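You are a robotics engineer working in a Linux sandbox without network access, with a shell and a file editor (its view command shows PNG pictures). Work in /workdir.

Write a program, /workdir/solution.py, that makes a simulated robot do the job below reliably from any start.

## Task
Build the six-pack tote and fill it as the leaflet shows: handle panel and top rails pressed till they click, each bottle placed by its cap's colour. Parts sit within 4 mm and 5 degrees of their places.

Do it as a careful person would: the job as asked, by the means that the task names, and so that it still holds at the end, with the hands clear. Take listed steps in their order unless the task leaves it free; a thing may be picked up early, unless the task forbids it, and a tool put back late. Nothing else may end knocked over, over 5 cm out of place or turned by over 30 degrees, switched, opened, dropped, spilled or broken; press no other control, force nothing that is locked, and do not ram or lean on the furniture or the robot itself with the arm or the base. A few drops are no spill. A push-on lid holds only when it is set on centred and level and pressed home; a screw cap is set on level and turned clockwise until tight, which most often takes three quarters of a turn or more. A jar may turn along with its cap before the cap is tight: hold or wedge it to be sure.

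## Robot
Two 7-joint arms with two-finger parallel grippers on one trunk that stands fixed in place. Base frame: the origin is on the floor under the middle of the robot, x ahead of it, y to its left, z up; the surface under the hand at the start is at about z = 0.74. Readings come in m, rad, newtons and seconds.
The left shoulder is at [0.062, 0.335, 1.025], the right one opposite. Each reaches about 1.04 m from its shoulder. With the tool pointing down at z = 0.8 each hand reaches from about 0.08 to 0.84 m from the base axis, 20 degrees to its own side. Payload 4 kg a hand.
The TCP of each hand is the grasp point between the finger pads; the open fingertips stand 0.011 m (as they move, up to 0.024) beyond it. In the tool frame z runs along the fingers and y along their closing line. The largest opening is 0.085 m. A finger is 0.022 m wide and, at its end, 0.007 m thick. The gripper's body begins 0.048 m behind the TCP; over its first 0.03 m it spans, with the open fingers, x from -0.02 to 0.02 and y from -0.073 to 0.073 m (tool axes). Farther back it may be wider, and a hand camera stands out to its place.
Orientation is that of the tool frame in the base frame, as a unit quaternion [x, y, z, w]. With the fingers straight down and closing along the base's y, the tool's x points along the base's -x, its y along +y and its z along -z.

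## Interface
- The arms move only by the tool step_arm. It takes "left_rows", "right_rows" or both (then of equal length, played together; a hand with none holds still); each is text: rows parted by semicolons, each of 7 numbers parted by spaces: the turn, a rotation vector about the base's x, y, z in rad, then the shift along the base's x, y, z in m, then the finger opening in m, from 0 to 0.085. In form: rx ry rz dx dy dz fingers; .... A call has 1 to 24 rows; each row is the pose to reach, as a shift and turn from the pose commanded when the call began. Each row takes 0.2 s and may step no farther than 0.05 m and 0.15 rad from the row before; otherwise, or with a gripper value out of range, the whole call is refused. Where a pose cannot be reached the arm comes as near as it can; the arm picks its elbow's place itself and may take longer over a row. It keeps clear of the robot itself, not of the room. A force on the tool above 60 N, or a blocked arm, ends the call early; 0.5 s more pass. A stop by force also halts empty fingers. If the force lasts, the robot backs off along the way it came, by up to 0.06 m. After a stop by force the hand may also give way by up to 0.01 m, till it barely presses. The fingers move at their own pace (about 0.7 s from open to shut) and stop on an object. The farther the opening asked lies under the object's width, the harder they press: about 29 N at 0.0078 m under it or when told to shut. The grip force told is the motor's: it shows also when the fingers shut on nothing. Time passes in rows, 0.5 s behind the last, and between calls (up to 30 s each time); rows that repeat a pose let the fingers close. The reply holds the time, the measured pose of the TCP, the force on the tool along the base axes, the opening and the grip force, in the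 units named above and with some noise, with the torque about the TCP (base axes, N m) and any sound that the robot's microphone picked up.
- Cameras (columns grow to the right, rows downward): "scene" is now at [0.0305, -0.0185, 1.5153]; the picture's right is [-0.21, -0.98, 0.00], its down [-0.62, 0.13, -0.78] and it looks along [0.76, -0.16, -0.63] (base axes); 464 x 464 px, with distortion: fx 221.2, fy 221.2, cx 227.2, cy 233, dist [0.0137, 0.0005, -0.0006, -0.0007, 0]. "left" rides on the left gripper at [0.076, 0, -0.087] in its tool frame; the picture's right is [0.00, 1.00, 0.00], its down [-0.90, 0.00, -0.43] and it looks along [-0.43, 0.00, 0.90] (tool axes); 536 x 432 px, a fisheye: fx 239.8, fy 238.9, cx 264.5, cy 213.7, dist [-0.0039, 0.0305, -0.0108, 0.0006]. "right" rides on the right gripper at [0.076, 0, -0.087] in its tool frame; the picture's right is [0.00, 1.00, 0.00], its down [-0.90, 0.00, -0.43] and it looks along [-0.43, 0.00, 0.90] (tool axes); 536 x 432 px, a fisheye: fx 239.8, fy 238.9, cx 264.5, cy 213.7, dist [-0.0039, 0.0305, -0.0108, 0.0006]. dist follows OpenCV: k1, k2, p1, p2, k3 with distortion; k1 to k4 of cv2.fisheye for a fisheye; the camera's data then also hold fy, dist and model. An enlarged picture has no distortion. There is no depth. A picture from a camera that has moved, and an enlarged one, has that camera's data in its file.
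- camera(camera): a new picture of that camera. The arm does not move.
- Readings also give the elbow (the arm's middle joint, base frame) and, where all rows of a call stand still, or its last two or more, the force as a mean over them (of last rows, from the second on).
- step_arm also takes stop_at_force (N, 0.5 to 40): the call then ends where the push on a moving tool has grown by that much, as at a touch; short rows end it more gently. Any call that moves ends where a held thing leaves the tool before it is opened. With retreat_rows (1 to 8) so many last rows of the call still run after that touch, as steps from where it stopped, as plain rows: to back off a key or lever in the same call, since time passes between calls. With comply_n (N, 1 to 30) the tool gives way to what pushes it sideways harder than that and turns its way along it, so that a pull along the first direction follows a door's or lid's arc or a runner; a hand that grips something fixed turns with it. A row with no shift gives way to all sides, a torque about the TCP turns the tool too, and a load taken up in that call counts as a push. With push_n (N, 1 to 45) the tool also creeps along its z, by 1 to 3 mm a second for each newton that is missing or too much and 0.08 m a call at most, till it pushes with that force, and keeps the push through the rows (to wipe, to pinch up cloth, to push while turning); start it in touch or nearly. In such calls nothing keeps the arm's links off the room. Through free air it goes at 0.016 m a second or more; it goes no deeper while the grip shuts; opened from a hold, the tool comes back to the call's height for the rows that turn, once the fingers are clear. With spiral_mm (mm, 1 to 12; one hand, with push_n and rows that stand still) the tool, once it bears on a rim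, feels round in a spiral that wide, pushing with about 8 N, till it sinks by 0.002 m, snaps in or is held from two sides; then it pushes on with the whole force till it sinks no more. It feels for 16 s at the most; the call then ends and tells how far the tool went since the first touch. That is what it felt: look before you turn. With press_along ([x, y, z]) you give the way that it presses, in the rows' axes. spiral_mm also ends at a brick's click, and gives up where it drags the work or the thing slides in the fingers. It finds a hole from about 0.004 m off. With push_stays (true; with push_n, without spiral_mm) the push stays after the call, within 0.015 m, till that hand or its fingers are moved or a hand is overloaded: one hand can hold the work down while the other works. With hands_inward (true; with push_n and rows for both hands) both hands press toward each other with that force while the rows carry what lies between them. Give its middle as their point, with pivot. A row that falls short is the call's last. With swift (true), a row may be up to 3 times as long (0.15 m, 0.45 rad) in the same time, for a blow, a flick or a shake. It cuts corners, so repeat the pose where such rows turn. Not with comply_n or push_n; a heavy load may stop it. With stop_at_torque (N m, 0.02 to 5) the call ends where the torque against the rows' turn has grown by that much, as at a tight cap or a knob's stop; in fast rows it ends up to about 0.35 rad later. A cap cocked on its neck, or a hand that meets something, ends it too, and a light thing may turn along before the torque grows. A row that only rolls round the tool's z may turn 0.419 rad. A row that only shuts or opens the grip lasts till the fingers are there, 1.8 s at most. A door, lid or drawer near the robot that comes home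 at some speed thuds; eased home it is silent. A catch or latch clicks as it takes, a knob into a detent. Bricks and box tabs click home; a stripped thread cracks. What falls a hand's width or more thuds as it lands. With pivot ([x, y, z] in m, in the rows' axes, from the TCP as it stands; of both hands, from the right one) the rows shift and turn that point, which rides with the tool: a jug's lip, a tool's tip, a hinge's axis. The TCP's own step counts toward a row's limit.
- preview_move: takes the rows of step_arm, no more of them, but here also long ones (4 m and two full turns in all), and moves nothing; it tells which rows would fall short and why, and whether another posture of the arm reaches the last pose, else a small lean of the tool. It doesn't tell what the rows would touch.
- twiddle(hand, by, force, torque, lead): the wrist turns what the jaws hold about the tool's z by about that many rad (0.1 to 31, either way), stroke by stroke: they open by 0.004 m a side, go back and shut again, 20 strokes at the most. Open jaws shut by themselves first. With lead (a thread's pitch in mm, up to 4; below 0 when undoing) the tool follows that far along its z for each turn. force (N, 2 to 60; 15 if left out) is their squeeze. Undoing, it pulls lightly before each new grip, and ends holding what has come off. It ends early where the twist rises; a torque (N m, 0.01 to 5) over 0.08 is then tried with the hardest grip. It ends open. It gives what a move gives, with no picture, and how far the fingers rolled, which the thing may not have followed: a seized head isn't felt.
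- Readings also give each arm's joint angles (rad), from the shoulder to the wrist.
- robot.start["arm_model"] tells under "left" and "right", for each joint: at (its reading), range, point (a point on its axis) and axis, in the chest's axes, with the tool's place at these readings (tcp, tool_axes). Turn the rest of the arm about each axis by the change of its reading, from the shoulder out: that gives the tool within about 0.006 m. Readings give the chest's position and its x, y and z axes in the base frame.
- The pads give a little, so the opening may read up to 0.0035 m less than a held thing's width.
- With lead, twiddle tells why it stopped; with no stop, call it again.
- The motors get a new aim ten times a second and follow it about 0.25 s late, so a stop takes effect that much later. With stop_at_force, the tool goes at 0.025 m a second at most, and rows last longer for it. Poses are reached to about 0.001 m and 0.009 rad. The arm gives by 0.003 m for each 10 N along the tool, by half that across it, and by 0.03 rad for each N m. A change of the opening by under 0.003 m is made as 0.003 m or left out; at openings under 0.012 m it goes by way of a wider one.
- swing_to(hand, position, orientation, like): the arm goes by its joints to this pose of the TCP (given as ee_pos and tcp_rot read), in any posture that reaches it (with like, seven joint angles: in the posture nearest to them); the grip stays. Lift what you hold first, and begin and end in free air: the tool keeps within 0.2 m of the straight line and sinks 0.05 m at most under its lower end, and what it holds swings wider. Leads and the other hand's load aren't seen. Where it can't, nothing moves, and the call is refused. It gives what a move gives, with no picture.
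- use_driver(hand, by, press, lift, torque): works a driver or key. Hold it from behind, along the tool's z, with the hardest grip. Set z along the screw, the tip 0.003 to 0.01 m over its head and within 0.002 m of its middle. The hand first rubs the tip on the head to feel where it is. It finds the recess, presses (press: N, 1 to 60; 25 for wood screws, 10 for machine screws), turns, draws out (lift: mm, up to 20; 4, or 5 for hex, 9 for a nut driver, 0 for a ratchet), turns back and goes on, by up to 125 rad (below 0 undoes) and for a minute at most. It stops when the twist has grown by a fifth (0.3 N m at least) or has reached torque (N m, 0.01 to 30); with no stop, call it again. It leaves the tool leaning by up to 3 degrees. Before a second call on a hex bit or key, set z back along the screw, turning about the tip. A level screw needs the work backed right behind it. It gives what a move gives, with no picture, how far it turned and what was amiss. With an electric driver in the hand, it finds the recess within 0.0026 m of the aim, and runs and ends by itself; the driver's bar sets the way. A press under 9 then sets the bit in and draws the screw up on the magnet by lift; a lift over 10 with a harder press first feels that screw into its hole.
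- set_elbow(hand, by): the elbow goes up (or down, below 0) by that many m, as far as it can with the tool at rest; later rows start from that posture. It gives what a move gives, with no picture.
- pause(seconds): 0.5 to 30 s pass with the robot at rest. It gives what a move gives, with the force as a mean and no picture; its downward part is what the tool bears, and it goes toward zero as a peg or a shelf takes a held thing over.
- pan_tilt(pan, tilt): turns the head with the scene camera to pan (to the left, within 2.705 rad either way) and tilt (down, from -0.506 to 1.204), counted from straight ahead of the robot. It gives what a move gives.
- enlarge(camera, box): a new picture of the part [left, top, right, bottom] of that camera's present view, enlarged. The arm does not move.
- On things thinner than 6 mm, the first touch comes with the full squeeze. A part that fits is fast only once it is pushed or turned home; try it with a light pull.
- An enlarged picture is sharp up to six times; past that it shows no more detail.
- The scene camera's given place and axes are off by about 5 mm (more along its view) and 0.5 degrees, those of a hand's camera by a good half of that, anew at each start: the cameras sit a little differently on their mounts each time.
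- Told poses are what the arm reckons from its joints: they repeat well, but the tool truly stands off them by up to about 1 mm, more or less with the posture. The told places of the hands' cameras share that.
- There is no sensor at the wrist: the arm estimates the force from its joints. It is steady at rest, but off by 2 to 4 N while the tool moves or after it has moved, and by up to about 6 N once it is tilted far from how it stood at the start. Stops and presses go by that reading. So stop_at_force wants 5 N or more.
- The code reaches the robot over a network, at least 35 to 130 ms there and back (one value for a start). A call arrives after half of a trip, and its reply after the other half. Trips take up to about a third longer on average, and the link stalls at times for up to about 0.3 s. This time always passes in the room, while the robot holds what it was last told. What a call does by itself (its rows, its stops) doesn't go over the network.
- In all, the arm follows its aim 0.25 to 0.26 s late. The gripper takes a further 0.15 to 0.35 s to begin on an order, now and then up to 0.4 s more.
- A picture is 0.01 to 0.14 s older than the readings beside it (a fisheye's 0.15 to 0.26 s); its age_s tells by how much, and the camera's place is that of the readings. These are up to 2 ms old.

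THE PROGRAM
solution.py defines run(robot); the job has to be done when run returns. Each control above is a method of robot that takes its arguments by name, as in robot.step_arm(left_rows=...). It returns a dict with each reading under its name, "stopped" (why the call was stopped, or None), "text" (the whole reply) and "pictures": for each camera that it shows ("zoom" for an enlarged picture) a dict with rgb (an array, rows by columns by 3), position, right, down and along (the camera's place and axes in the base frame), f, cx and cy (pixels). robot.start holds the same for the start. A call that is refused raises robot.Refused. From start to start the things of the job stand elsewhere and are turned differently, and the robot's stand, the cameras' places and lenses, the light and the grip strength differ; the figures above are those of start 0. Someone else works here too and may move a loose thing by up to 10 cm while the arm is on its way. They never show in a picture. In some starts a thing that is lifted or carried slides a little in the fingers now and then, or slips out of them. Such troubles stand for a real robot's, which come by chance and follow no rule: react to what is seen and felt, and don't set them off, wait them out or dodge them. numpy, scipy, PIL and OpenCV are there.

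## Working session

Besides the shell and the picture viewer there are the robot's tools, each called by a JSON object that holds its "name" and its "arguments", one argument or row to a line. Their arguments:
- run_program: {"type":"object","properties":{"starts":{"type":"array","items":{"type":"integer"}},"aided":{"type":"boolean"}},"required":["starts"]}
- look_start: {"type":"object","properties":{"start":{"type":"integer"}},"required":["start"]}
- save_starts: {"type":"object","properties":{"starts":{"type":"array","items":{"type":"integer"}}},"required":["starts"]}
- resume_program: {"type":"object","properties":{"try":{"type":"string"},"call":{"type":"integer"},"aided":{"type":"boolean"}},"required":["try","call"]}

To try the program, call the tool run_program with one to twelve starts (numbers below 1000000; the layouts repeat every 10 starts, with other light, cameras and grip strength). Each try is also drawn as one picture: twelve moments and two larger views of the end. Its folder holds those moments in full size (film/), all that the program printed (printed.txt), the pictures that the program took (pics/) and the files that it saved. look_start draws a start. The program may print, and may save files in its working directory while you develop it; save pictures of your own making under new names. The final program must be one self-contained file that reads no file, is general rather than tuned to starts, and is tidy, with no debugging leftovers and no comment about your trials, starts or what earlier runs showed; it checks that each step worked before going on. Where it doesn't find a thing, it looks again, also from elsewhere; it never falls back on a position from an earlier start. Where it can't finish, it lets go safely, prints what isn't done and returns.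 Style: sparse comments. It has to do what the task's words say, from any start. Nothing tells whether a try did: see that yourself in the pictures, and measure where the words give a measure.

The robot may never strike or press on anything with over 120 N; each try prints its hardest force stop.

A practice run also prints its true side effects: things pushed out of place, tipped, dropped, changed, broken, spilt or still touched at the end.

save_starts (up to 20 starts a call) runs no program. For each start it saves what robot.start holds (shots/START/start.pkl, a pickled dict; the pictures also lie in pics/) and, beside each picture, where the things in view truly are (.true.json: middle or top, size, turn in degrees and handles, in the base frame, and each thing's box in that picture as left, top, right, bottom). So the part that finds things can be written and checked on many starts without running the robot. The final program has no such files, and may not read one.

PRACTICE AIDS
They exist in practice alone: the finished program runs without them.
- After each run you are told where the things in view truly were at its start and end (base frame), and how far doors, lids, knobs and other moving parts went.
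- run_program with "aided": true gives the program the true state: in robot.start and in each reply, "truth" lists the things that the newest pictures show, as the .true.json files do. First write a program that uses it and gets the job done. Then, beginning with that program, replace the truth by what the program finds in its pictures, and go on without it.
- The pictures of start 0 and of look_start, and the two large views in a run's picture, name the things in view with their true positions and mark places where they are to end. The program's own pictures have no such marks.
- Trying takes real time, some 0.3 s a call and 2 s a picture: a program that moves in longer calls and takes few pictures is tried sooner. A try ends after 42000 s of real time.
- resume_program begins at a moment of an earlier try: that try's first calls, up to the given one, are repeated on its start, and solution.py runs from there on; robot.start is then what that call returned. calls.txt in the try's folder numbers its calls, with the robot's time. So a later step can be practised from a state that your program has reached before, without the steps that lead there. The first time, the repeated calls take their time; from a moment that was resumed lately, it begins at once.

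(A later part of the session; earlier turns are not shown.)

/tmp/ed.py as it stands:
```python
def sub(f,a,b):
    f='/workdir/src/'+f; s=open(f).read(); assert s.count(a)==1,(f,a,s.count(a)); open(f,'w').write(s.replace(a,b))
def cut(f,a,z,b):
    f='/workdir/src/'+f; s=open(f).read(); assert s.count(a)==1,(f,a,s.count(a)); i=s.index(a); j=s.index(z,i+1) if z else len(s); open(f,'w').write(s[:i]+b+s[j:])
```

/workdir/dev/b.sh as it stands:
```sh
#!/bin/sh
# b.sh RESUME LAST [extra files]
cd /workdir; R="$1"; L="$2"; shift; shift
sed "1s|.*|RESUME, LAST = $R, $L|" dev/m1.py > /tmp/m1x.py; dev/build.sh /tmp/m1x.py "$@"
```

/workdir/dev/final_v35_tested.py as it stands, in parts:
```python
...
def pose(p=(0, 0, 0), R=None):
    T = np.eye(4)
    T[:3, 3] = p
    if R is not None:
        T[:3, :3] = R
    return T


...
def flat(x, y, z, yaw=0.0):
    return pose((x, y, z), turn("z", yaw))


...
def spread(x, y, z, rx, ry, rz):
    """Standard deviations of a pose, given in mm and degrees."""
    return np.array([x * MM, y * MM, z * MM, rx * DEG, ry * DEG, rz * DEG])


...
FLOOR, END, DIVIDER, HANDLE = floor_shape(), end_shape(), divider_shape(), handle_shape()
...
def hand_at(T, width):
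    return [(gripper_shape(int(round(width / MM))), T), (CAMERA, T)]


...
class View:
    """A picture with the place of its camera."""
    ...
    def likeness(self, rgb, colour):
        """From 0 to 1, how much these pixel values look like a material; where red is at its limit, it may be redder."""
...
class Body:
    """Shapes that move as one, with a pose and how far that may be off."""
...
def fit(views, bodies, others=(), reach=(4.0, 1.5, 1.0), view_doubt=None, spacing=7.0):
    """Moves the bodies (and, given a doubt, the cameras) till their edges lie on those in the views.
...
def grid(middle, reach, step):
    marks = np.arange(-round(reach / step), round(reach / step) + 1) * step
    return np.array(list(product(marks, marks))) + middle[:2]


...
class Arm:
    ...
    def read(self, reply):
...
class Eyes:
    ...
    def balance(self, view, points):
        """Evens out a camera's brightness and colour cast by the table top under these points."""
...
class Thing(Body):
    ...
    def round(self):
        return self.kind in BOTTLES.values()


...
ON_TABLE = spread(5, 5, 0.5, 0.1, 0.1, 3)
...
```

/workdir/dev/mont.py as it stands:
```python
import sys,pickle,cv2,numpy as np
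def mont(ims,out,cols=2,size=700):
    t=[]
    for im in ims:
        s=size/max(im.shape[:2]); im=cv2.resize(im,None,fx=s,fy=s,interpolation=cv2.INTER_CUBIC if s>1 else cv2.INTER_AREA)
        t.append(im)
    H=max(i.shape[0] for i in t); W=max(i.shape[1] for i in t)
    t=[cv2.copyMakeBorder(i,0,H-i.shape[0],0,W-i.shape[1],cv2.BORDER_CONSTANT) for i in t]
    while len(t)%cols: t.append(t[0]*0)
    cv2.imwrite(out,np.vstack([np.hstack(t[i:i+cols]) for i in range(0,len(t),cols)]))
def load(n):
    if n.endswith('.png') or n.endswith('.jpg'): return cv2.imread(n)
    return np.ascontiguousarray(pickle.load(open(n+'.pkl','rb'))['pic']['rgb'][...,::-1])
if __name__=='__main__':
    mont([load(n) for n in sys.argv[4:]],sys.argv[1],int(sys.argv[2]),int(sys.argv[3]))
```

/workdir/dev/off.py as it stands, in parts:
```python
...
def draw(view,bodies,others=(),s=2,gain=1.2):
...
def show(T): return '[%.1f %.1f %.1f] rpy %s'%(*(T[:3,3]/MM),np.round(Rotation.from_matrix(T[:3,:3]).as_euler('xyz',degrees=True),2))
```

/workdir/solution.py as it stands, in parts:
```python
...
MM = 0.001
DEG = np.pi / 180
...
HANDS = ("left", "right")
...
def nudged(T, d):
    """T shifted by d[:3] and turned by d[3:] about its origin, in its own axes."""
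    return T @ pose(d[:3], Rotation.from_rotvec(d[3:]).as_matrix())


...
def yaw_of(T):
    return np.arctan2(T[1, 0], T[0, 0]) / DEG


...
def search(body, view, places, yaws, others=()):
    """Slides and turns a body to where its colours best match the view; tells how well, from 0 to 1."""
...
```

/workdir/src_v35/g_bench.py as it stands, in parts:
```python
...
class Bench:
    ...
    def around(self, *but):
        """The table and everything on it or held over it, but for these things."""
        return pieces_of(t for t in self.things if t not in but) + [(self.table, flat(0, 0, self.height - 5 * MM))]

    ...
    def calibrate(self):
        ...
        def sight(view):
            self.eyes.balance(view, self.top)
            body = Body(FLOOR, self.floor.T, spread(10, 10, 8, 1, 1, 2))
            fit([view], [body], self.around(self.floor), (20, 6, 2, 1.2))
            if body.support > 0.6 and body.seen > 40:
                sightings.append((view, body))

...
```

View /tmp/m.png

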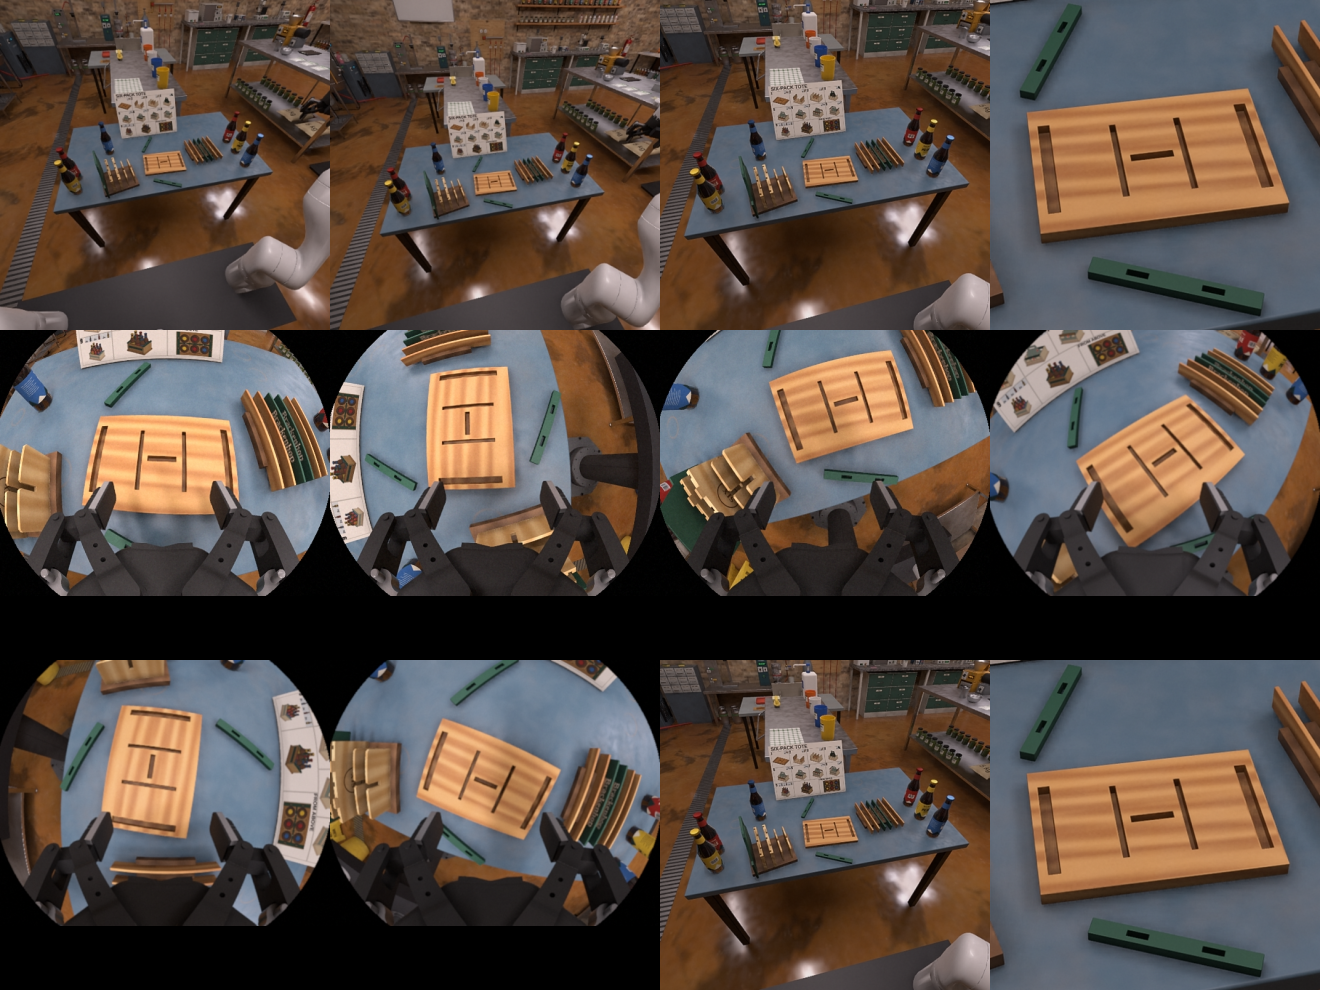

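```bash
cd /workdir; cat src/c_vision.py; cat runs/056_start200/pics/032_right.json; cat dev/off.py; sed -n 12,40p dev/rep.py; head -c 1500 runs/056_start200/calls.txt
```

```text
# ---------------------------------------------------------------- pictures and edge fitting

# Each material's span of red over green, green over blue and brightness, as logarithms.
ANY = (-9, -8, 8, 9)
COLOURS = {"wood": ((0.0, 0.08, 0.7, 0.9), (0.1, 0.22, 0.9, 1.2), (2.8, 3.3, 8, 9)),
           "rack": ((0.08, 0.18, 0.7, 0.9), (0.0, 0.08, 0.5, 0.7), (2.0, 2.6, 4.5, 4.9)),
           "green": ((-9, -8, -0.3, -0.15), (0.0, 0.1, 8, 9), (1.8, 2.3, 4.6, 4.9)),
           "yellow": ((-0.1, 0.0, 0.3, 0.45), (0.5, 0.75, 8, 9), (3.0, 3.4, 8, 9)),
           "red": ((0.6, 0.85, 8, 9), (-0.4, -0.2, 0.3, 0.5), (2.6, 3.0, 8, 9)),
           "blue": ((-9, -8, -0.45, -0.3), (-9, -8, -0.28, -0.16), (2.8, 3.2, 8, 9)),
           "glass": ((-0.15, 0.0, 8, 9), ANY, (-9, -8, 3.5, 4.0)),
           "table": ((-0.45, -0.32, -0.1, -0.02), (-0.26, -0.18, 0.04, 0.12), (3.3, 3.8, 8, 9)),
           "paper": ((-0.04, 0.0, 0.16, 0.22), (-0.06, -0.02, 0.16, 0.24), (4.2, 4.5, 8, 9))}
CAPS = ("yellow", "red", "blue")


class View:
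    """A picture with the place of its camera."""

    def __init__(self, picture, camera, mount=np.zeros(6), white=np.ones(3), blockers=()):
        self.picture, self.camera, self.white, self.blockers = picture, camera, white, list(blockers)
        axes = np.array([picture["right"], picture["down"], picture["along"]]).T
        self.told = pose(picture["position"], Rotation.from_matrix(axes).as_matrix())
        self.T = nudged(self.told, mount)
        self.f = np.array([picture["f"], picture.get("fy", picture["f"])])
        self.centre = np.array([picture["cx"], picture["cy"]])
        self.image = cv2.GaussianBlur(picture["rgb"].astype(np.float32), (0, 0), 0.6)
        self.size = np.array(self.image.shape[1::-1])

    def pixels(self, local):
        x, y, z = np.moveaxis(local, -1, 0)
        model, k = self.picture.get("model"), self.picture.get("dist")
        if model == "fisheye":
            r = np.hypot(x, y) + 1e-12
            t = np.arctan2(r, z)
            scale = t * (1 + k[0] * t ** 2 + k[1] * t ** 4 + k[2] * t ** 6 + k[3] * t ** 8) / r
            scale = np.where(t < 1.05, scale, 1e3 / r)
        else:
            scale = 1 / np.maximum(z, 1e-4)
            if model == "radial":
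                r2 = np.minimum((x * x + y * y) * scale ** 2, 9)
                scale = scale * (1 + k[0] * r2 + k[1] * r2 ** 2)
        return np.stack([x * scale, y * scale], -1) * self.f + self.centre

    def project(self, points):
        return self.pixels(apply(inv(self.T), points))

    def rays(self, pixels):
        xy = (np.asarray(pixels, float) - self.centre) / self.f
        if self.picture.get("model") == "fisheye":
            slopes = np.tan(np.linspace(1e-6, 1.04, 100))
            marks = (self.pixels(np.c_[slopes, 0 * slopes, np.ones(100)])[:, 0] - self.centre[0]) / self.f[0]
            xy *= np.interp(np.linalg.norm(xy, axis=-1, keepdims=True), marks, slopes / marks)
        return unit(np.concatenate([xy, np.ones_like(xy[..., :1])], -1) @ self.T[:3, :3].T)

    def inside(self, pixels, margin=3):
        return ((pixels > margin) & (pixels < self.size - 1 - margin)).all(-1)

    def colours(self, pixels, image=None):
        grid = pixels.reshape(len(pixels), -1, 2).astype(np.float32)
        image = self.image if image is None else image
        out = np.concatenate([cv2.remap(image, part, None, cv2.INTER_LINEAR, borderMode=cv2.BORDER_REPLICATE)
                              for part in np.array_split(grid, len(grid) // 30000 + 1)])
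        return out.reshape(pixels.shape[:-1] + image.shape[2:])

    def likeness(self, rgb, colour):
        """From 0 to 1, how much these pixel values look like a material; where red is at its limit, it may be redder."""
        r, g, b = np.moveaxis(np.log(np.maximum(rgb, 0) / self.white + 4), -1, 0)
        out = np.ones(rgb.shape[:-1], np.float32)
        beyond = np.clip((rgb[..., 0] - 242) / 50, 0, 0.2), 0, 0
        for value, more, (rise, top, end, fall) in zip((r - g, g - b, (r + g + b) / 3), beyond, COLOURS.get(colour, ())):
            out *= np.clip(np.minimum((value + more - rise) / (top - rise), (fall - value) / (fall - end)), 0, 1)
        return out

    def cover(self, pieces):
        """The pixels on which these pieces lie."""
        mask = np.zeros(self.image.shape[:2], np.uint8)
        for shape, T in pieces:
            for corners in shape.corners:
                pixels = self.project(apply(T, corners))
                pixels = pixels[(np.abs(pixels) < 5000).all(1)]
                if len(pixels) > 2:
                    cv2.fillConvexPoly(mask, cv2.convexHull(pixels.round().astype(np.int32)), 1)
        return mask > 0


class Body:
    """Shapes that move as one, with a pose and how far that may be off."""

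    def __init__(self, pieces, T, doubt=None):
        self.pieces = [(pieces, np.eye(4))] if isinstance(pieces, Shape) else pieces
        self.T, self.doubt = T.copy(), doubt
        self.support, self.seen, self.error = 0.0, 0, doubt

    def placed(self, T=None):
        return [(shape, (self.T if T is None else T) @ t) for shape, t in self.pieces]

    def corners(self):
        return np.vstack([apply(T, shape.hull) for shape, T in self.placed()])


def round_samples(shape, eye):
    """Points on the outline and the rims of a label or a cap; glass mirrors too much to be of use."""
    rows = []
    if shape.colour not in (None, "glass"):
        (r0, z0), (r1, z1) = shape.profile
        slope = (r1 - r0) / (z1 - z0)
        for z in np.arange(z0 + 4 * MM, z1 - 3 * MM, 4 * MM):
            r = r0 + slope * (z - z0)
            cosine = (r + slope * (eye[2] - z)) / np.hypot(eye[0], eye[1])
            if abs(cosine) < 0.9:
                for a in np.arctan2(eye[1], eye[0]) + np.arccos(cosine) * np.array([-1, 1]):
                    out = about(2, a)[:, 0]
                    rows.append([r * out + z * UP, unit(slope * out + UP), -out])
        for (r, z, way), a in product(((r0, z0, 1), (r1, z1, -1)), np.arange(30) * np.pi / 15):
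            out = about(2, a)[:, 0]
            point = r * out + z * UP
            if unit(out - slope * UP) @ unit(eye - point) > 0.15:
                rows.append([point, np.cross(UP, out), way * unit(slope * out + UP)])
            elif shape.colour == "cap" and way < 0 and unit(eye - point)[2] > 0.15:
                rows.append([point, np.cross(UP, out), -out])
    return np.array(rows).reshape(-1, 3, 3).transpose(1, 0, 2)


def outline_samples(shape, T, view, spacing):
    """Points on the edges of a shape that face the camera: place, direction, and the way into the shape."""
    eye = apply(inv(T), view.T[:3, 3])
    if shape.profile is not None:
        points, along, inward = round_samples(shape, eye)
        return apply(T, points), along @ T[:3, :3].T, inward @ T[:3, :3].T
    a, b, first, second = np.array(shape.edges).transpose(1, 0, 2)
    sight = unit(eye - (a + b) / 2)
    facing = np.maximum((first * sight).sum(1), (second * sight).sum(1)) > 0.02
    a, b, inward = a[facing], b[facing], -unit(first + second)[facing]
    length = np.linalg.norm(view.project(apply(T, a)) - view.project(apply(T, b)), axis=1)
    count = np.minimum(np.minimum(length / spacing, np.linalg.norm(b - a, axis=1) / (2 * MM)) + 0.5, 40).astype(int)
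    index = np.repeat(np.arange(len(a)), count)
    share = (np.arange(len(index)) - np.repeat(np.cumsum(count) - count, count) + 0.5) / count[index]
    points = a[index] + (0.03 + 0.94 * share[:, None]) * (b - a)[index]
    return apply(T, points), unit(b - a)[index] @ T[:3, :3].T, inward[index] @ T[:3, :3].T


class Edges:
    """The visible edge points of a body in a view, and the steps in the picture near each."""
    STEP, PEAKS = 0.5, 6

    def __init__(self, body, view, obstacles, reach, spacing):
        found = [(*outline_samples(shape, T, view, spacing), shape.colour) for shape, T in body.placed()]
        points, along, inward = (np.vstack([f[i] for f in found]) for i in range(3))
        colour = np.concatenate([[str(f[3])] * len(f[0]) for f in found])
        eye = view.T[:3, 3]
        keep = view.inside(view.project(points), 5)
        keep[keep] = ~hidden(eye, points[keep] - 0.5 * MM * inward[keep], obstacles, -0.4 * MM)
        keep[keep] = ~hidden(eye, points[keep], view.blockers, 2.5 * MM)
        self.points, along, inward, colour = points[keep], along[keep], inward[keep], colour[keep]
        self.body, self.view, self.count = body, view, int(keep.sum())
        if not self.count:
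            return
        self.pixels = view.project(self.points)
        tangent = unit(view.project(self.points + 1e-4 * along) - self.pixels)
        self.normal = tangent[:, ::-1] * (1, -1)
        self.normal *= np.where(((view.project(self.points + 1e-4 * inward) - self.pixels) * self.normal).sum(1) > 0,
                                -1, 1)[:, None]
        pull = np.stack([((view.project(self.points + 1e-5 * e) - self.pixels) * self.normal).sum(1) / 1e-5
                         for e in np.eye(3)], 1)
        self.scale = np.linalg.norm(pull, axis=1) * MM
        self.by_body, self.by_view = self.lever(pull, body.T), -self.lever(pull, view.T)
        self.find_steps(tangent, colour, min(reach * np.median(self.scale) + 3, 45))

    def lever(self, pull, T):
        return np.c_[pull @ T[:3, :3], np.cross(self.points - T[:3, 3], pull) @ T[:3, :3]]

    def find_steps(self, tangent, colour, reach):
        marks = np.arange(-int(reach / self.STEP) - 4, int(reach / self.STEP) + 5) * self.STEP
        line = self.pixels[:, None] + marks[:, None] * self.normal[:, None]
        rgb = np.mean([self.view.colours(line + s * tangent[:, None]) for s in (-2, -1, 0, 1, 2)], 0)
        rise = np.linalg.norm(rgb[:, 2:] - rgb[:, :-2], axis=2)
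        left, middle, right = rise[:, 2:-4], rise[:, 3:-3], rise[:, 4:-2]
        place = marks[4:-4] + self.STEP * (left - right) / np.minimum(2 * (left + right - 2 * middle), -1e-6)
        strength = np.maximum(middle / (rgb[:, 4:-4].mean(2) + 40) - 0.015, 0)
        strength = strength / (strength + 0.06) * ((middle > left) & (middle >= right))
        for name in set(colour):
            rows = colour == name
            likeness = np.maximum(self.view.likeness(rgb[rows, :-8], name), self.view.likeness(rgb[rows, 2:-6], name))
            strength[rows] *= np.interp(likeness, (0, 1), (0.4 if name in CAPS else 0.1, 1))
        best = np.argsort(-strength, axis=1)[:, :self.PEAKS]
        self.strength = np.take_along_axis(strength, best, 1)
        self.steps = np.where(self.strength > 0, np.take_along_axis(place, best, 1), 1e3)


def fit(views, bodies, others=(), reach=(4.0, 1.5, 1.0), view_doubt=None, spacing=7.0):
    """Moves the bodies (and, given a doubt, the cameras) till their edges lie on those in the views.

    Each entry of reach is one round and tells how far, in mm, it searches.
    """
    movers = list(bodies) + (list(views) if view_doubt is not None else [])
    doubt = np.concatenate([b.doubt for b in bodies] + [view_doubt] * (len(movers) - len(bodies)))
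    first = [m.T.copy() for m in movers]
    rng = np.random.default_rng(0)
    for distance in reach:
        obstacles = [piece for b in bodies for piece in b.placed()] + list(others)
        sets = [Edges(b, v, obstacles, distance, spacing * (1.5 if distance > 3 else 1)) for v in views for b in bodies]
        sets = [e for e in sets if e.count]
        if not sets:
            break
        J = np.zeros((sum(e.count for e in sets), len(doubt)))
        owner = np.concatenate([[bodies.index(e.body)] * e.count for e in sets])
        row = 0
        for e in sets:
            for mover, block in ((e.body, e.by_body), (e.view, e.by_view)):
                if mover in movers:
                    J[row:row + e.count, 6 * movers.index(mover):][:, :6] = block
            row += e.count
        J *= doubt
        steps, strength, scale = (np.concatenate([getattr(e, key) for e in sets]) for key in ("steps", "strength", "scale"))
        fine = np.hypot(0.6, 0.3 * scale)
        moved = np.concatenate([offset(a, m.T) for a, m in zip(first, movers)]) / doubt

        def score(x, blur):
            near = strength * np.exp(-0.5 * ((steps - (J @ x)[:, None]) / blur[:, None]) ** 2)
            return near.max(1).sum() - 2 * np.sum((x + moved) ** 2)

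        def climb(x, blurs):
            for blur in blurs:
                for _ in range(3):
                    miss = steps - (J @ x)[:, None]
                    near = strength ** 2 * np.exp(-0.5 * (miss / blur[:, None]) ** 2)
                    near /= near.sum(1, keepdims=True) + 0.1
                    weight = 0.25 * near.sum(1) / blur ** 2
                    H = J.T @ (J * weight[:, None]) + np.eye(len(x))
                    x = x + np.linalg.solve(H, J.T @ (0.25 * (near * miss).sum(1) / blur ** 2) - x - moved)
            return x, H

        wide = np.hypot(fine, 0.25 * distance * scale)
        starts = [np.zeros(len(doubt))]
        if distance > 2:
            guesses = rng.normal(size=(600, len(doubt)))
            guesses *= np.minimum(1, distance * rng.uniform(0.3, 1, 600) / np.abs(guesses @ J.T / scale).max(1))[:, None]
            starts += sorted(guesses, key=lambda x: -score(x, wide))[:8]
        results = [climb(x, (wide, (wide + fine) / 2, fine)) for x in starts] + [climb(starts[0], (fine, fine))]
        x, H = max(results, key=lambda r: score(r[0], fine))
        error = np.sqrt(np.diag(np.linalg.inv(H))) * doubt
        hit = (np.minimum(strength / 0.4, 1) * (np.abs(steps - (J @ x)[:, None]) < 1.5 * fine[:, None])).max(1)
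        for i, mover in enumerate(movers):
            mover.T = nudged(mover.T, (x * doubt)[6 * i:6 * i + 6])
            if i < len(bodies):
                mover.seen, mover.error = int((owner == i).sum()), error[6 * i:6 * i + 6]
                mover.support = hit[owner == i].sum() / max(mover.seen, 1)
    return bodies


def stencil(pieces, view, count):
    """Points that a view shows of some pieces, by colour, and a fringe of points beside them."""
    local = apply(inv(view.T), np.vstack([apply(T, shape.hull) for shape, T in pieces]))
    depth = local[:, 2].mean()
    across = local[:, :2] / np.maximum(local[:, 2:], 0.3 * depth) * depth
    low, high = across.min(0) - 0.015, across.max(0) + 0.015
    step = np.sqrt(np.prod(high - low) / 3000)
    u, v = np.meshgrid(np.arange(low[0], high[0], step), np.arange(low[1], high[1], step))
    eye, through = view.T[:3, 3], apply(view.T, np.c_[u.ravel(), v.ravel(), np.full(u.size, depth)])
    share, which = cast(eye, through, pieces)
    on = which >= 0
    distance = cv2.distanceTransform((~on).reshape(u.shape).astype(np.uint8), cv2.DIST_L2, 3).ravel() * step
    rng = np.random.default_rng(0)
    picks, fringe = rng.permutation(np.flatnonzero(on))[:count], (distance > 0.003) & (distance < 0.012)
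    colours = np.array([str(shape.colour) for shape, _ in pieces])[which[picks]]
    points = eye + share[picks, None] * (through[picks] - eye)
    return {c: points[colours == c] for c in sorted(set(colours)) if c in COLOURS}, rng.permutation(through[fringe])[:count // 2]


def search(body, view, places, yaws, others=()):
    """Slides and turns a body to where its colours best match the view; tells how well, from 0 to 1."""
    names = {shape.colour for shape, _ in body.pieces} & set(COLOURS)
    sharp = {c: view.likeness(view.image, c) for c in names}
    sharp["fringe"] = np.max([sharp[c] for c in names - {"table"}], 0)
    unknown = view.cover(list(others) + view.blockers)
    for image in sharp.values():
        image[unknown] = 0.2
    per_metre = view.f[0] / np.linalg.norm(body.T[:3, 3] - view.T[:3, 3])
    lying = flat(0, 0, 0, -yaw_of(body.T)) @ pose(body.T[2, 3] * UP, body.T[:3, :3])

    def best(places, yaws, blur, count, keep):
        maps = {c: np.pad(cv2.GaussianBlur(m, (0, 0), blur * per_metre), 1) for c, m in sharp.items()}
        middle, found = places.mean(0), []
        moves = (np.c_[places - middle, np.zeros(len(places))] @ view.T[:3, :3]).astype(np.float32)

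        def total(points, colour):
            local = apply(inv(view.T), points).astype(np.float32) + moves[:, None]
            return view.colours(view.pixels(local) + 1, maps[colour]).sum(1)

        for yaw in yaws:
            T = flat(*middle, 0, yaw) @ lying
            inner, fringe = stencil([(shape, T @ t) for shape, t in body.pieces], view, count)
            scores = sum(total(p, c) for c, p in inner.items()) / sum(map(len, inner.values()))
            scores = scores - 0.5 * total(fringe, "fringe") / len(fringe)
            found += [(scores[i], places[i], yaw) for i in np.argsort(-scores)[:keep]]
        return sorted(found, key=lambda f: -f[0])

    def distinct(found, count, distance, angle):
        leads = []
        for _, place, yaw in found:
            if all(np.linalg.norm(place - p) > distance or abs(wrap(yaw - a)) > angle for p, a in leads):
                leads.append((place, yaw))
                if len(leads) == count:
                    break
        return leads

    def refine(place, yaw):
        for step in (0.007, 0.005, 0.002):
            turns = np.arange(-2, 3) * step * 450 if len(yaws) > 1 else np.zeros(1)
            score, place, yaw = best(grid(place, 3 * step, step), yaw + turns, step / 2, 400, 1)[0]
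        return score, place, yaw

    spots = distinct(best(places, yaws[::2], 0.009, 120, 60), 3, 0.07, 360)
    leads = sorted((f for place, _ in spots for f in best(grid(place, 0.048, 0.008), yaws, 0.005, 200, 3)), key=lambda f: -f[0])
    score, place, yaw = max((refine(*lead) for lead in distinct(leads, 4, 0.02, 10)), key=lambda f: f[0])
    body.T = flat(*place, 0, yaw) @ lying
    return score


def grid(middle, reach, step):
    marks = np.arange(-round(reach / step), round(reach / step) + 1) * step
    return np.array(list(product(marks, marks))) + middle[:2]


{"position": [0.6526, -0.1171, 0.9706], "right": [-0.6356, -0.772, 0.0023], "down": [-0.7281, 0.5985, -0.334], "along": [0.2565, -0.2141, -0.9425], "f": 239.8, "cx": 264.5, "cy": 213.7, "fy": 238.9, "dist": [-0.0039, 0.0305, -0.0108, 0.0006], "model": "fisheye", "age_s": 0.229}import pickle,glob,time
for f in sorted(glob.glob(__import__('os').environ.get('SRC','/workdir/src')+'/[a-y]_*.py')): exec(compile(open(f).read(),f,'exec'))
exec(open('/workdir/dev/mont.py').read().split("if __name__")[0])
np.set_printoptions(precision=3,suppress=True,linewidth=200)
def L(n): return pickle.load(open(n+'.pkl','rb'))
def tool(d,h): return pose(d['state'][h+'_ee_pos'],Rotation.from_quat(d['state'][h+'_tcp_rot']).as_matrix())
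def V(n,mount=np.zeros(6)):
    d=L(n); bl=[(gripper_shape(int(1000*d["state"][h+"_gripper_width"])),tool(d,h)) for h in HANDS]
    v=View(d['pic'],d['cam'],mount,blockers=bl); v.d=d; return v
def draw(view,bodies,others=(),s=2,gain=1.2):
    im=cv2.resize(np.clip(view.picture['rgb'][...,::-1]*gain,0,255).astype(np.uint8),None,fx=s,fy=s,interpolation=cv2.INTER_CUBIC)
    obs=[p for b in bodies for p in b.placed()]+list(others)
    for b in bodies:
        e=Edges(b,view,obs,1.5,7)
        if not e.count: continue
        ok=((np.abs(e.steps)<1.5*np.hypot(.6,.3*e.scale)[:,None])*e.strength).max(1)>.25
        for p,o in zip(e.pixels,ok): cv2.circle(im,tuple(np.round(((p+.5)*s-.5)*8).astype(int)),10,(0,255,0) if o else (0,0,255),-1,cv2.LINE_AA,3)
    return im
def residuals(views,body,others=(),minn=3):
    """per model edge: mean outward residual in mm"""
    for shape,T in body.placed():
        E=np.array(shape.edges); out={}
        for v in views:
            e=Edges(body,v,body.placed()+list(others),1.5,4)
            if not e.count: continue
            P=apply(inv(T),e.points)
            w=e.strength*np.exp(-.5*(e.steps/(1.0*e.scale[:,None]))**2); k=w.argmax(1); r=e.steps[np.arange(e.count),k]/e.scale; ok=w.max(1)>.25
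            for i,(a,b,n1,n2) in enumerate(E):
                t=np.clip((P-a)@(b-a)/np.sum((b-a)**2),0,1); on=(np.linalg.norm(a+t[:,None]*(b-a)-P,axis=1)<1e-5)&ok
                if on.sum()>=minn: out.setdefault(i,[]).append('%+.2f(%d)'%(np.median(r[on]),on.sum()))
        for i in sorted(out): print(np.round(E[i,0]/MM,1),np.round(E[i,1]/MM,1),' '.join(out[i]))
def show(T): return '[%.1f %.1f %.1f] rpy %s'%(*(T[:3,3]/MM),np.round(Rotation.from_matrix(T[:3,:3]).as_euler('xyz',degrees=True),2))
        for i,(n,kw,r) in enumerate(self.all):
            for c in r['pictures']:
                self.file_of[i,c]=self.files[k] if k<len(self.files) else None; k+=1
        _rec[0]=self
    def pic(self,i):
        c,p=list(self.all[i][2]['pictures'].items())[0]; return dict(p,rgb=cv2.imread(self.file_of[i,c])[...,::-1].copy())
    def __getattr__(self,name):
        def call(**kw):
            i=len(self.log)
            if i>=min(len(self.all),self.upto): raise Done()
            n,k,r=self.all[i]
            if n!=name: print('DIVERGED at',i,n,name); raise Done()
            self.log.append(n); self.t=r.get('t',self.t); r=dict(r); r['pictures']={c:self.pic(i) for c in r['pictures']}
            return r
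        return call
FITS=[]
_fit=fit
def fit(views,bodies,others=(),*a,**k):
    pre=[b.T.copy() for b in bodies]; vpre=[v.T.copy() for v in views]; r=_fit(views,bodies,others,*a,**k)
    FITS.append(dict(call=len(_rec[0].log),views=views,bodies=[Body(b.pieces,b.T,b.doubt) for b in bodies],pre=pre,vpre=vpre,others=list(others),a=a,k=k,support=[(round(float(b.support),2),b.seen) for b in bodies])); del FITS[:-14]
    return r
def drawfit(f,s=2):
    return [draw(v,f['bodies'],f['others'],s,1/v.white.mean()) for v in f['views']]
exec(open('/workdir/dev/m1.py').read())
1 3.4 s step_arm
2 12.5 s swing_to
3 15.9 s step_arm
4 25.5 s swing_to
5 25.5 s camera
6 26.7 s pan_tilt
7 26.8 s camera
8 26.9 s enlarge
9 37.2 s enlarge
10 40.8 s step_arm
11 44.0 s step_arm
12 45.2 s step_arm
13 45.3 s camera
14 49.3 s step_arm
15 52.0 s set_elbow
16 52.0 s camera
17 55.3 s step_arm
18 55.3 s camera
19 56.5 s step_arm
20 59.6 s step_arm
21 62.5 s step_arm
22 63.3 s step_arm
23 68.0 s step_arm
24 68.0 s camera
25 69.4 s step_arm
26 72.3 s step_arm
27 75.1 s set_elbow
28 77.8 s step_arm
29 79.4 s set_elbow
30 80.4 s step_arm
31 80.4 s camera
32 83.7 s step_arm
33 83.7 s camera
34 88.1 s step_arm
35 91.6 s step_arm
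36 95.8 s swing_to
37 99.3 s step_arm
38 103.4 s swing_to
39 103.5 s camera
40 104.5 s pan_tilt
41 104.6 s camera
42 104.7 s enlarge
43 114.8 s enlarge
44 119.0 s step_arm
45 122.3 s step_arm
46 123.5 s step_arm
47 123.5 s camera
48 128.3 s step_arm
49 131.8 s set_elbow
50 131.9 s camera
51 135.1 s step_arm
52 135.2 s camera
53 136.3 s step_arm
54 139.3 s step_arm
55 142.3 s step_arm
56 143.9 s set_elbow
57 144.7 s step_arm
58 150.0 s step_arm
59 150.0 s camera
60 152.1 s step_arm
61 154.9 s step_arm
62 157.7 s set_elbow
63 160.6 s step_arm
64 162.2 s set_elbow
65 163.3 s step_arm
66 163.3 s camera
67 166.6 s step_arm
68 166.6 s camera
69 171.6 s step_arm
70 175.1 s step_arm
71 179.3 s swing_to
72 183.5 s step_arm
73 188.4 s swing_to
74 188.4 s camera
75 189.5 s pan_tilt
76 189.6 s camera
77 189.6 s enlarge
78 198.2 s enlarge
79 201.7 s step_arm
80
```

```bash
cd /workdir; cat > /tmp/t200.py <<'E'
exec(open('/workdir/dev/off.py').read())
import json
def note(*a): pass
def pic(f):
    d=json.load(open(f+'.json')); d['rgb']=cv2.imread(f+'.png')[...,::-1].copy(); return d
F='/workdir/runs/056_start200/pics/'
ims=[]
class E_(Eyes):
    def __init__(s): s.white={}
e=E_()
g=grid(np.array([.75,-.15]),.3,.012); g=np.c_[g,np.full(len(g),.74)]
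sv=View(pic(F+'011_zoom'),'scene'); e.balance(sv,g)
b=Body(FLOOR,flat(.705,-.185,.756,-3),ON_TABLE); fit([sv],[b],(),(20,6,2,1.2)); print('scene',b.support,b.seen,show(b.T)); T0=b.T
for n in ['017_left','021_left','024_left','032_right','041_right','043_right']:
    p=pic(F+n); cam=n.split('_')[1]
    v=View(p,cam); T=v.told@inv(pose((0.076,0,-0.087),np.array([[0,1,0],[-.9,0,-.43],[-.43,0,.9]]).T@np.diag([1,1,1])))
    T[:3,:3]=Rotation.from_matrix(T[:3,:3]).as_matrix()
    v.blockers=hand_at(T,0.085)[:1]
    e.balance(v,g)
    for T1 in (flat(.705,-.185,.756,-3),T0):
        b=Body(FLOOR,T1,spread(10,10,8,1,1,2)); fit([v],[b],(),(20,6,2,1.2)); print(n,v.white,round(b.support,2),b.seen,show(b.T))
    ims.append(draw(v,[b],s=2,gain=1))
mont(ims,'/tmp/m.png',3,560)
E
python3 /tmp/t200.py
```

```text
scene 0.38405144 339 [707.8 -183.6 756.5] rpy [-0.03 -0.01 -3.03]
017_left [1.3  1.21 1.27] 1.0 227 [709.1 -184.6 755.0] rpy [-0.53 -0.26 -2.58]
017_left [1.3  1.21 1.27] 1.0 227 [709.1 -184.6 755.0] rpy [-0.53 -0.26 -2.58]
021_left [1.297 1.195 1.234] 0.99 209 [704.8 -187.8 752.5] rpy [-0.17  0.45 -2.47]
021_left [1.297 1.195 1.234] 0.99 209 [704.8 -187.8 752.5] rpy [-0.17  0.45 -2.47]
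024_left [1.212 1.108 1.152] 1.0 228 [707.7 -185.0 752.3] rpy [-0.4  -0.06 -2.45]
024_left [1.212 1.108 1.152] 1.0 228 [707.7 -185.0 752.3] rpy [-0.41 -0.06 -2.45]
032_right [1.062 1.004 1.088] 0.98 215 [705.8 -185.0 755.2] rpy [ 0.29  0.22 -2.88]
032_right [1.062 1.004 1.088] 0.98 215 [705.8 -185.0 755.2] rpy [ 0.29  0.22 -2.88]
041_right [1.147 1.071 1.142] 1.0 217 [702.3 -182.0 755.0] rpy [-0.12  0.06 -2.97]
041_right [1.147 1.071 1.142] 1.0 217 [702.3 -182.0 755.0] rpy [-0.12  0.07 -2.97]
043_right [1.138 1.068 1.143] 1.0 218 [705.3 -182.4 754.1] rpy [-0.07  0.28 -2.97]
043_right [1.138 1.068 1.143] 1.0 218 [705.3 -182.4 754.1] rpy [-0.07  0.27 -2.97]
```

```bash
cd /workdir; cat > /tmp/t200b.py <<'E'
exec(open('/tmp/t200.py').read().split("sv=View")[0])
sv=View(pic(F+'011_zoom'),'scene'); e.balance(sv,g); print(sv.white)
for T in (flat(.705,-.185,.756,-3),):
    b=Body(FLOOR,T,spread(10,10,8,1,1,2)); ims.append(draw(sv,[b],s=1,gain=1.2)); fit([sv],[b],(),(20,6,2,1.2)); print('scene',b.support,b.seen,show(b.T)); ims.append(draw(sv,[b],s=1,gain=1.2))
ov=View(pic(F+'010_zoom'),'scene'); e.balance(ov,g); print(ov.white)
for name in ('wood','table'): ims.append((np.dstack([sv.likeness(sv.image,name)]*3)*255).astype(np.uint8))
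mont(ims,'/tmp/m.png',2,560)
E
python3 /tmp/t200b.py
```

```text
[0.884 0.822 0.875]
scene 1.0 339 [719.0 -183.8 772.7] rpy [ 0.22 -1.05 -2.88]
[0.916 0.847 0.897]
```

View /tmp/m.png

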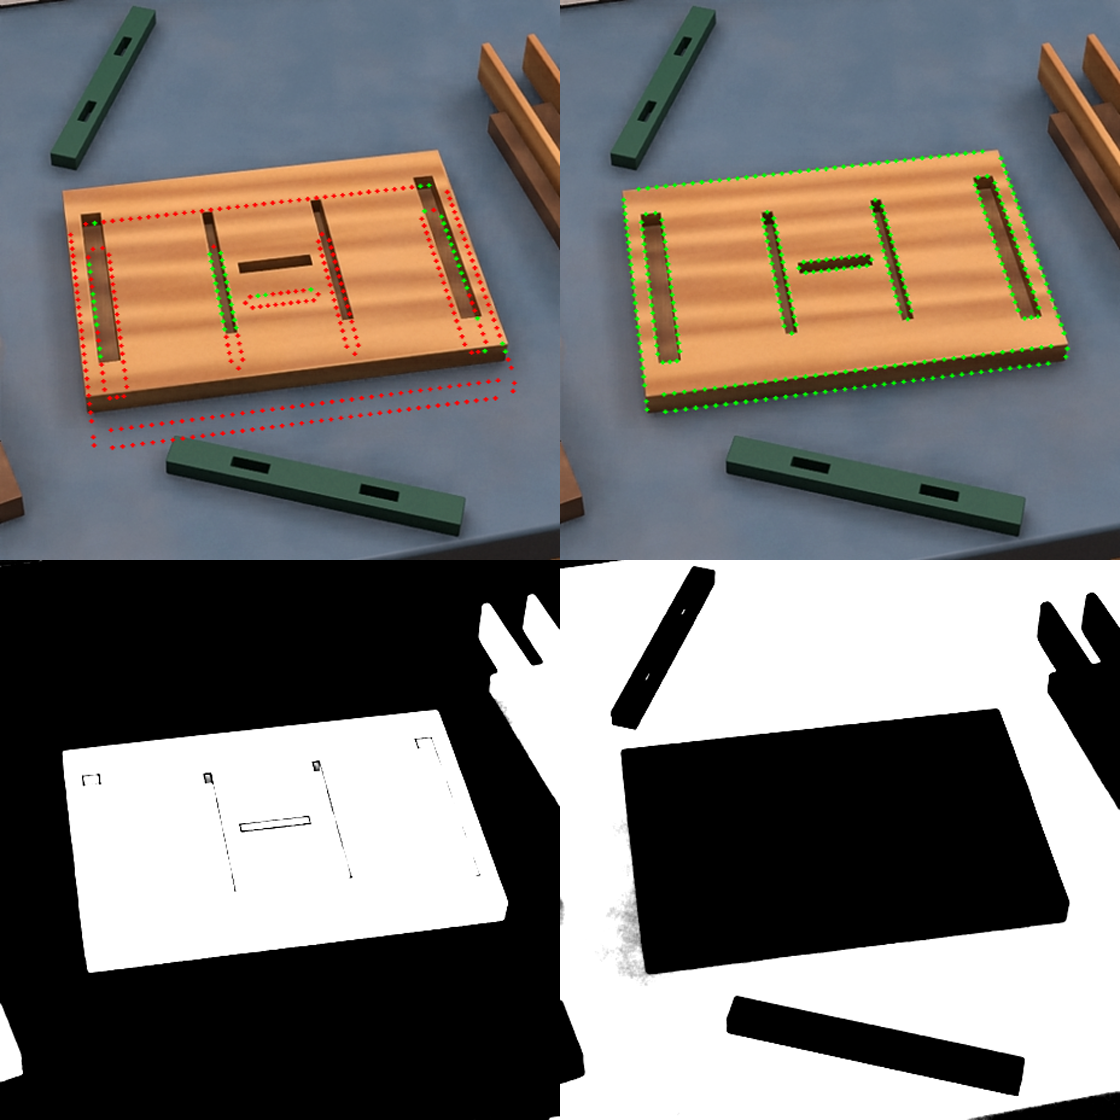

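```bash
cd /workdir; python3 - <<'E'
exec(open('/tmp/ed.py').read())
sub('g_bench.py','''            body = Body(FLOOR, self.floor.T, spread(10, 10, 8, 1, 1, 2))
            fit([view], [body], self.around(self.floor), (20, 6, 2, 1.2))
            if body.support''','''            guesses = [Body(FLOOR, self.floor.T, spread(10, 10, 8, 1, 1, 2)) for _ in range(2)]
            search(guesses[1], view, grid(self.floor.T[:3, 3], 0.084, 0.012), yaw_of(self.floor.T) + np.arange(-6, 7, 3))
            body = max((fit([view], [guess], self.around(self.floor), (20, 6, 2, 1.2))[0] for guess in guesses), key=merit)
            note("sighting", view.camera, [(round(float(guess.support), 2), guess.seen) for guess in guesses], body.T)
            if body.support''')
E
cat > dev/tilt.py <<'E'
# pretends that the cameras sit much worse on their mounts
_vinit, _err = View.__init__, {}
def vinit(self, picture, camera, *a, **k):
    if not _err:
        rng = np.random.default_rng(int(picture['f'] * 1e4))
        _err['scene'] = rng.normal(size=6) * spread(8, 8, 14, 0.9, 0.9, 0.9)
        for h in HANDS: _err[h] = rng.normal(size=6) * spread(2.5, 2.5, 5, 0.35, 0.35, 0.35)
        note('ERR', *[np.r_[m[:3] / MM, m[3:] / DEG] for m in _err.values()])
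    if 'bent' not in picture:
        T = nudged(pose(picture['position'], Rotation.from_matrix(np.array([picture["right"], picture["down"], picture["along"]]).T).as_matrix()), _err[camera])
        picture = dict(picture, bent=1, position=T[:3, 3], right=T[:3, 0], down=T[:3, 1], along=T[:3, 2])
    _vinit(self, picture, camera, *a, **k)
View.__init__ = vinit
E
dev/b.sh None 1 dev/tilt.py; python3 -m py_compile solution.py; tail -3 solution.py
```

```text
        picture = dict(picture, bent=1, position=T[:3, 3], right=T[:3, 0], down=T[:3, 1], along=T[:3, 2])
    _vinit(self, picture, camera, *a, **k)
View.__init__ = vinit
```

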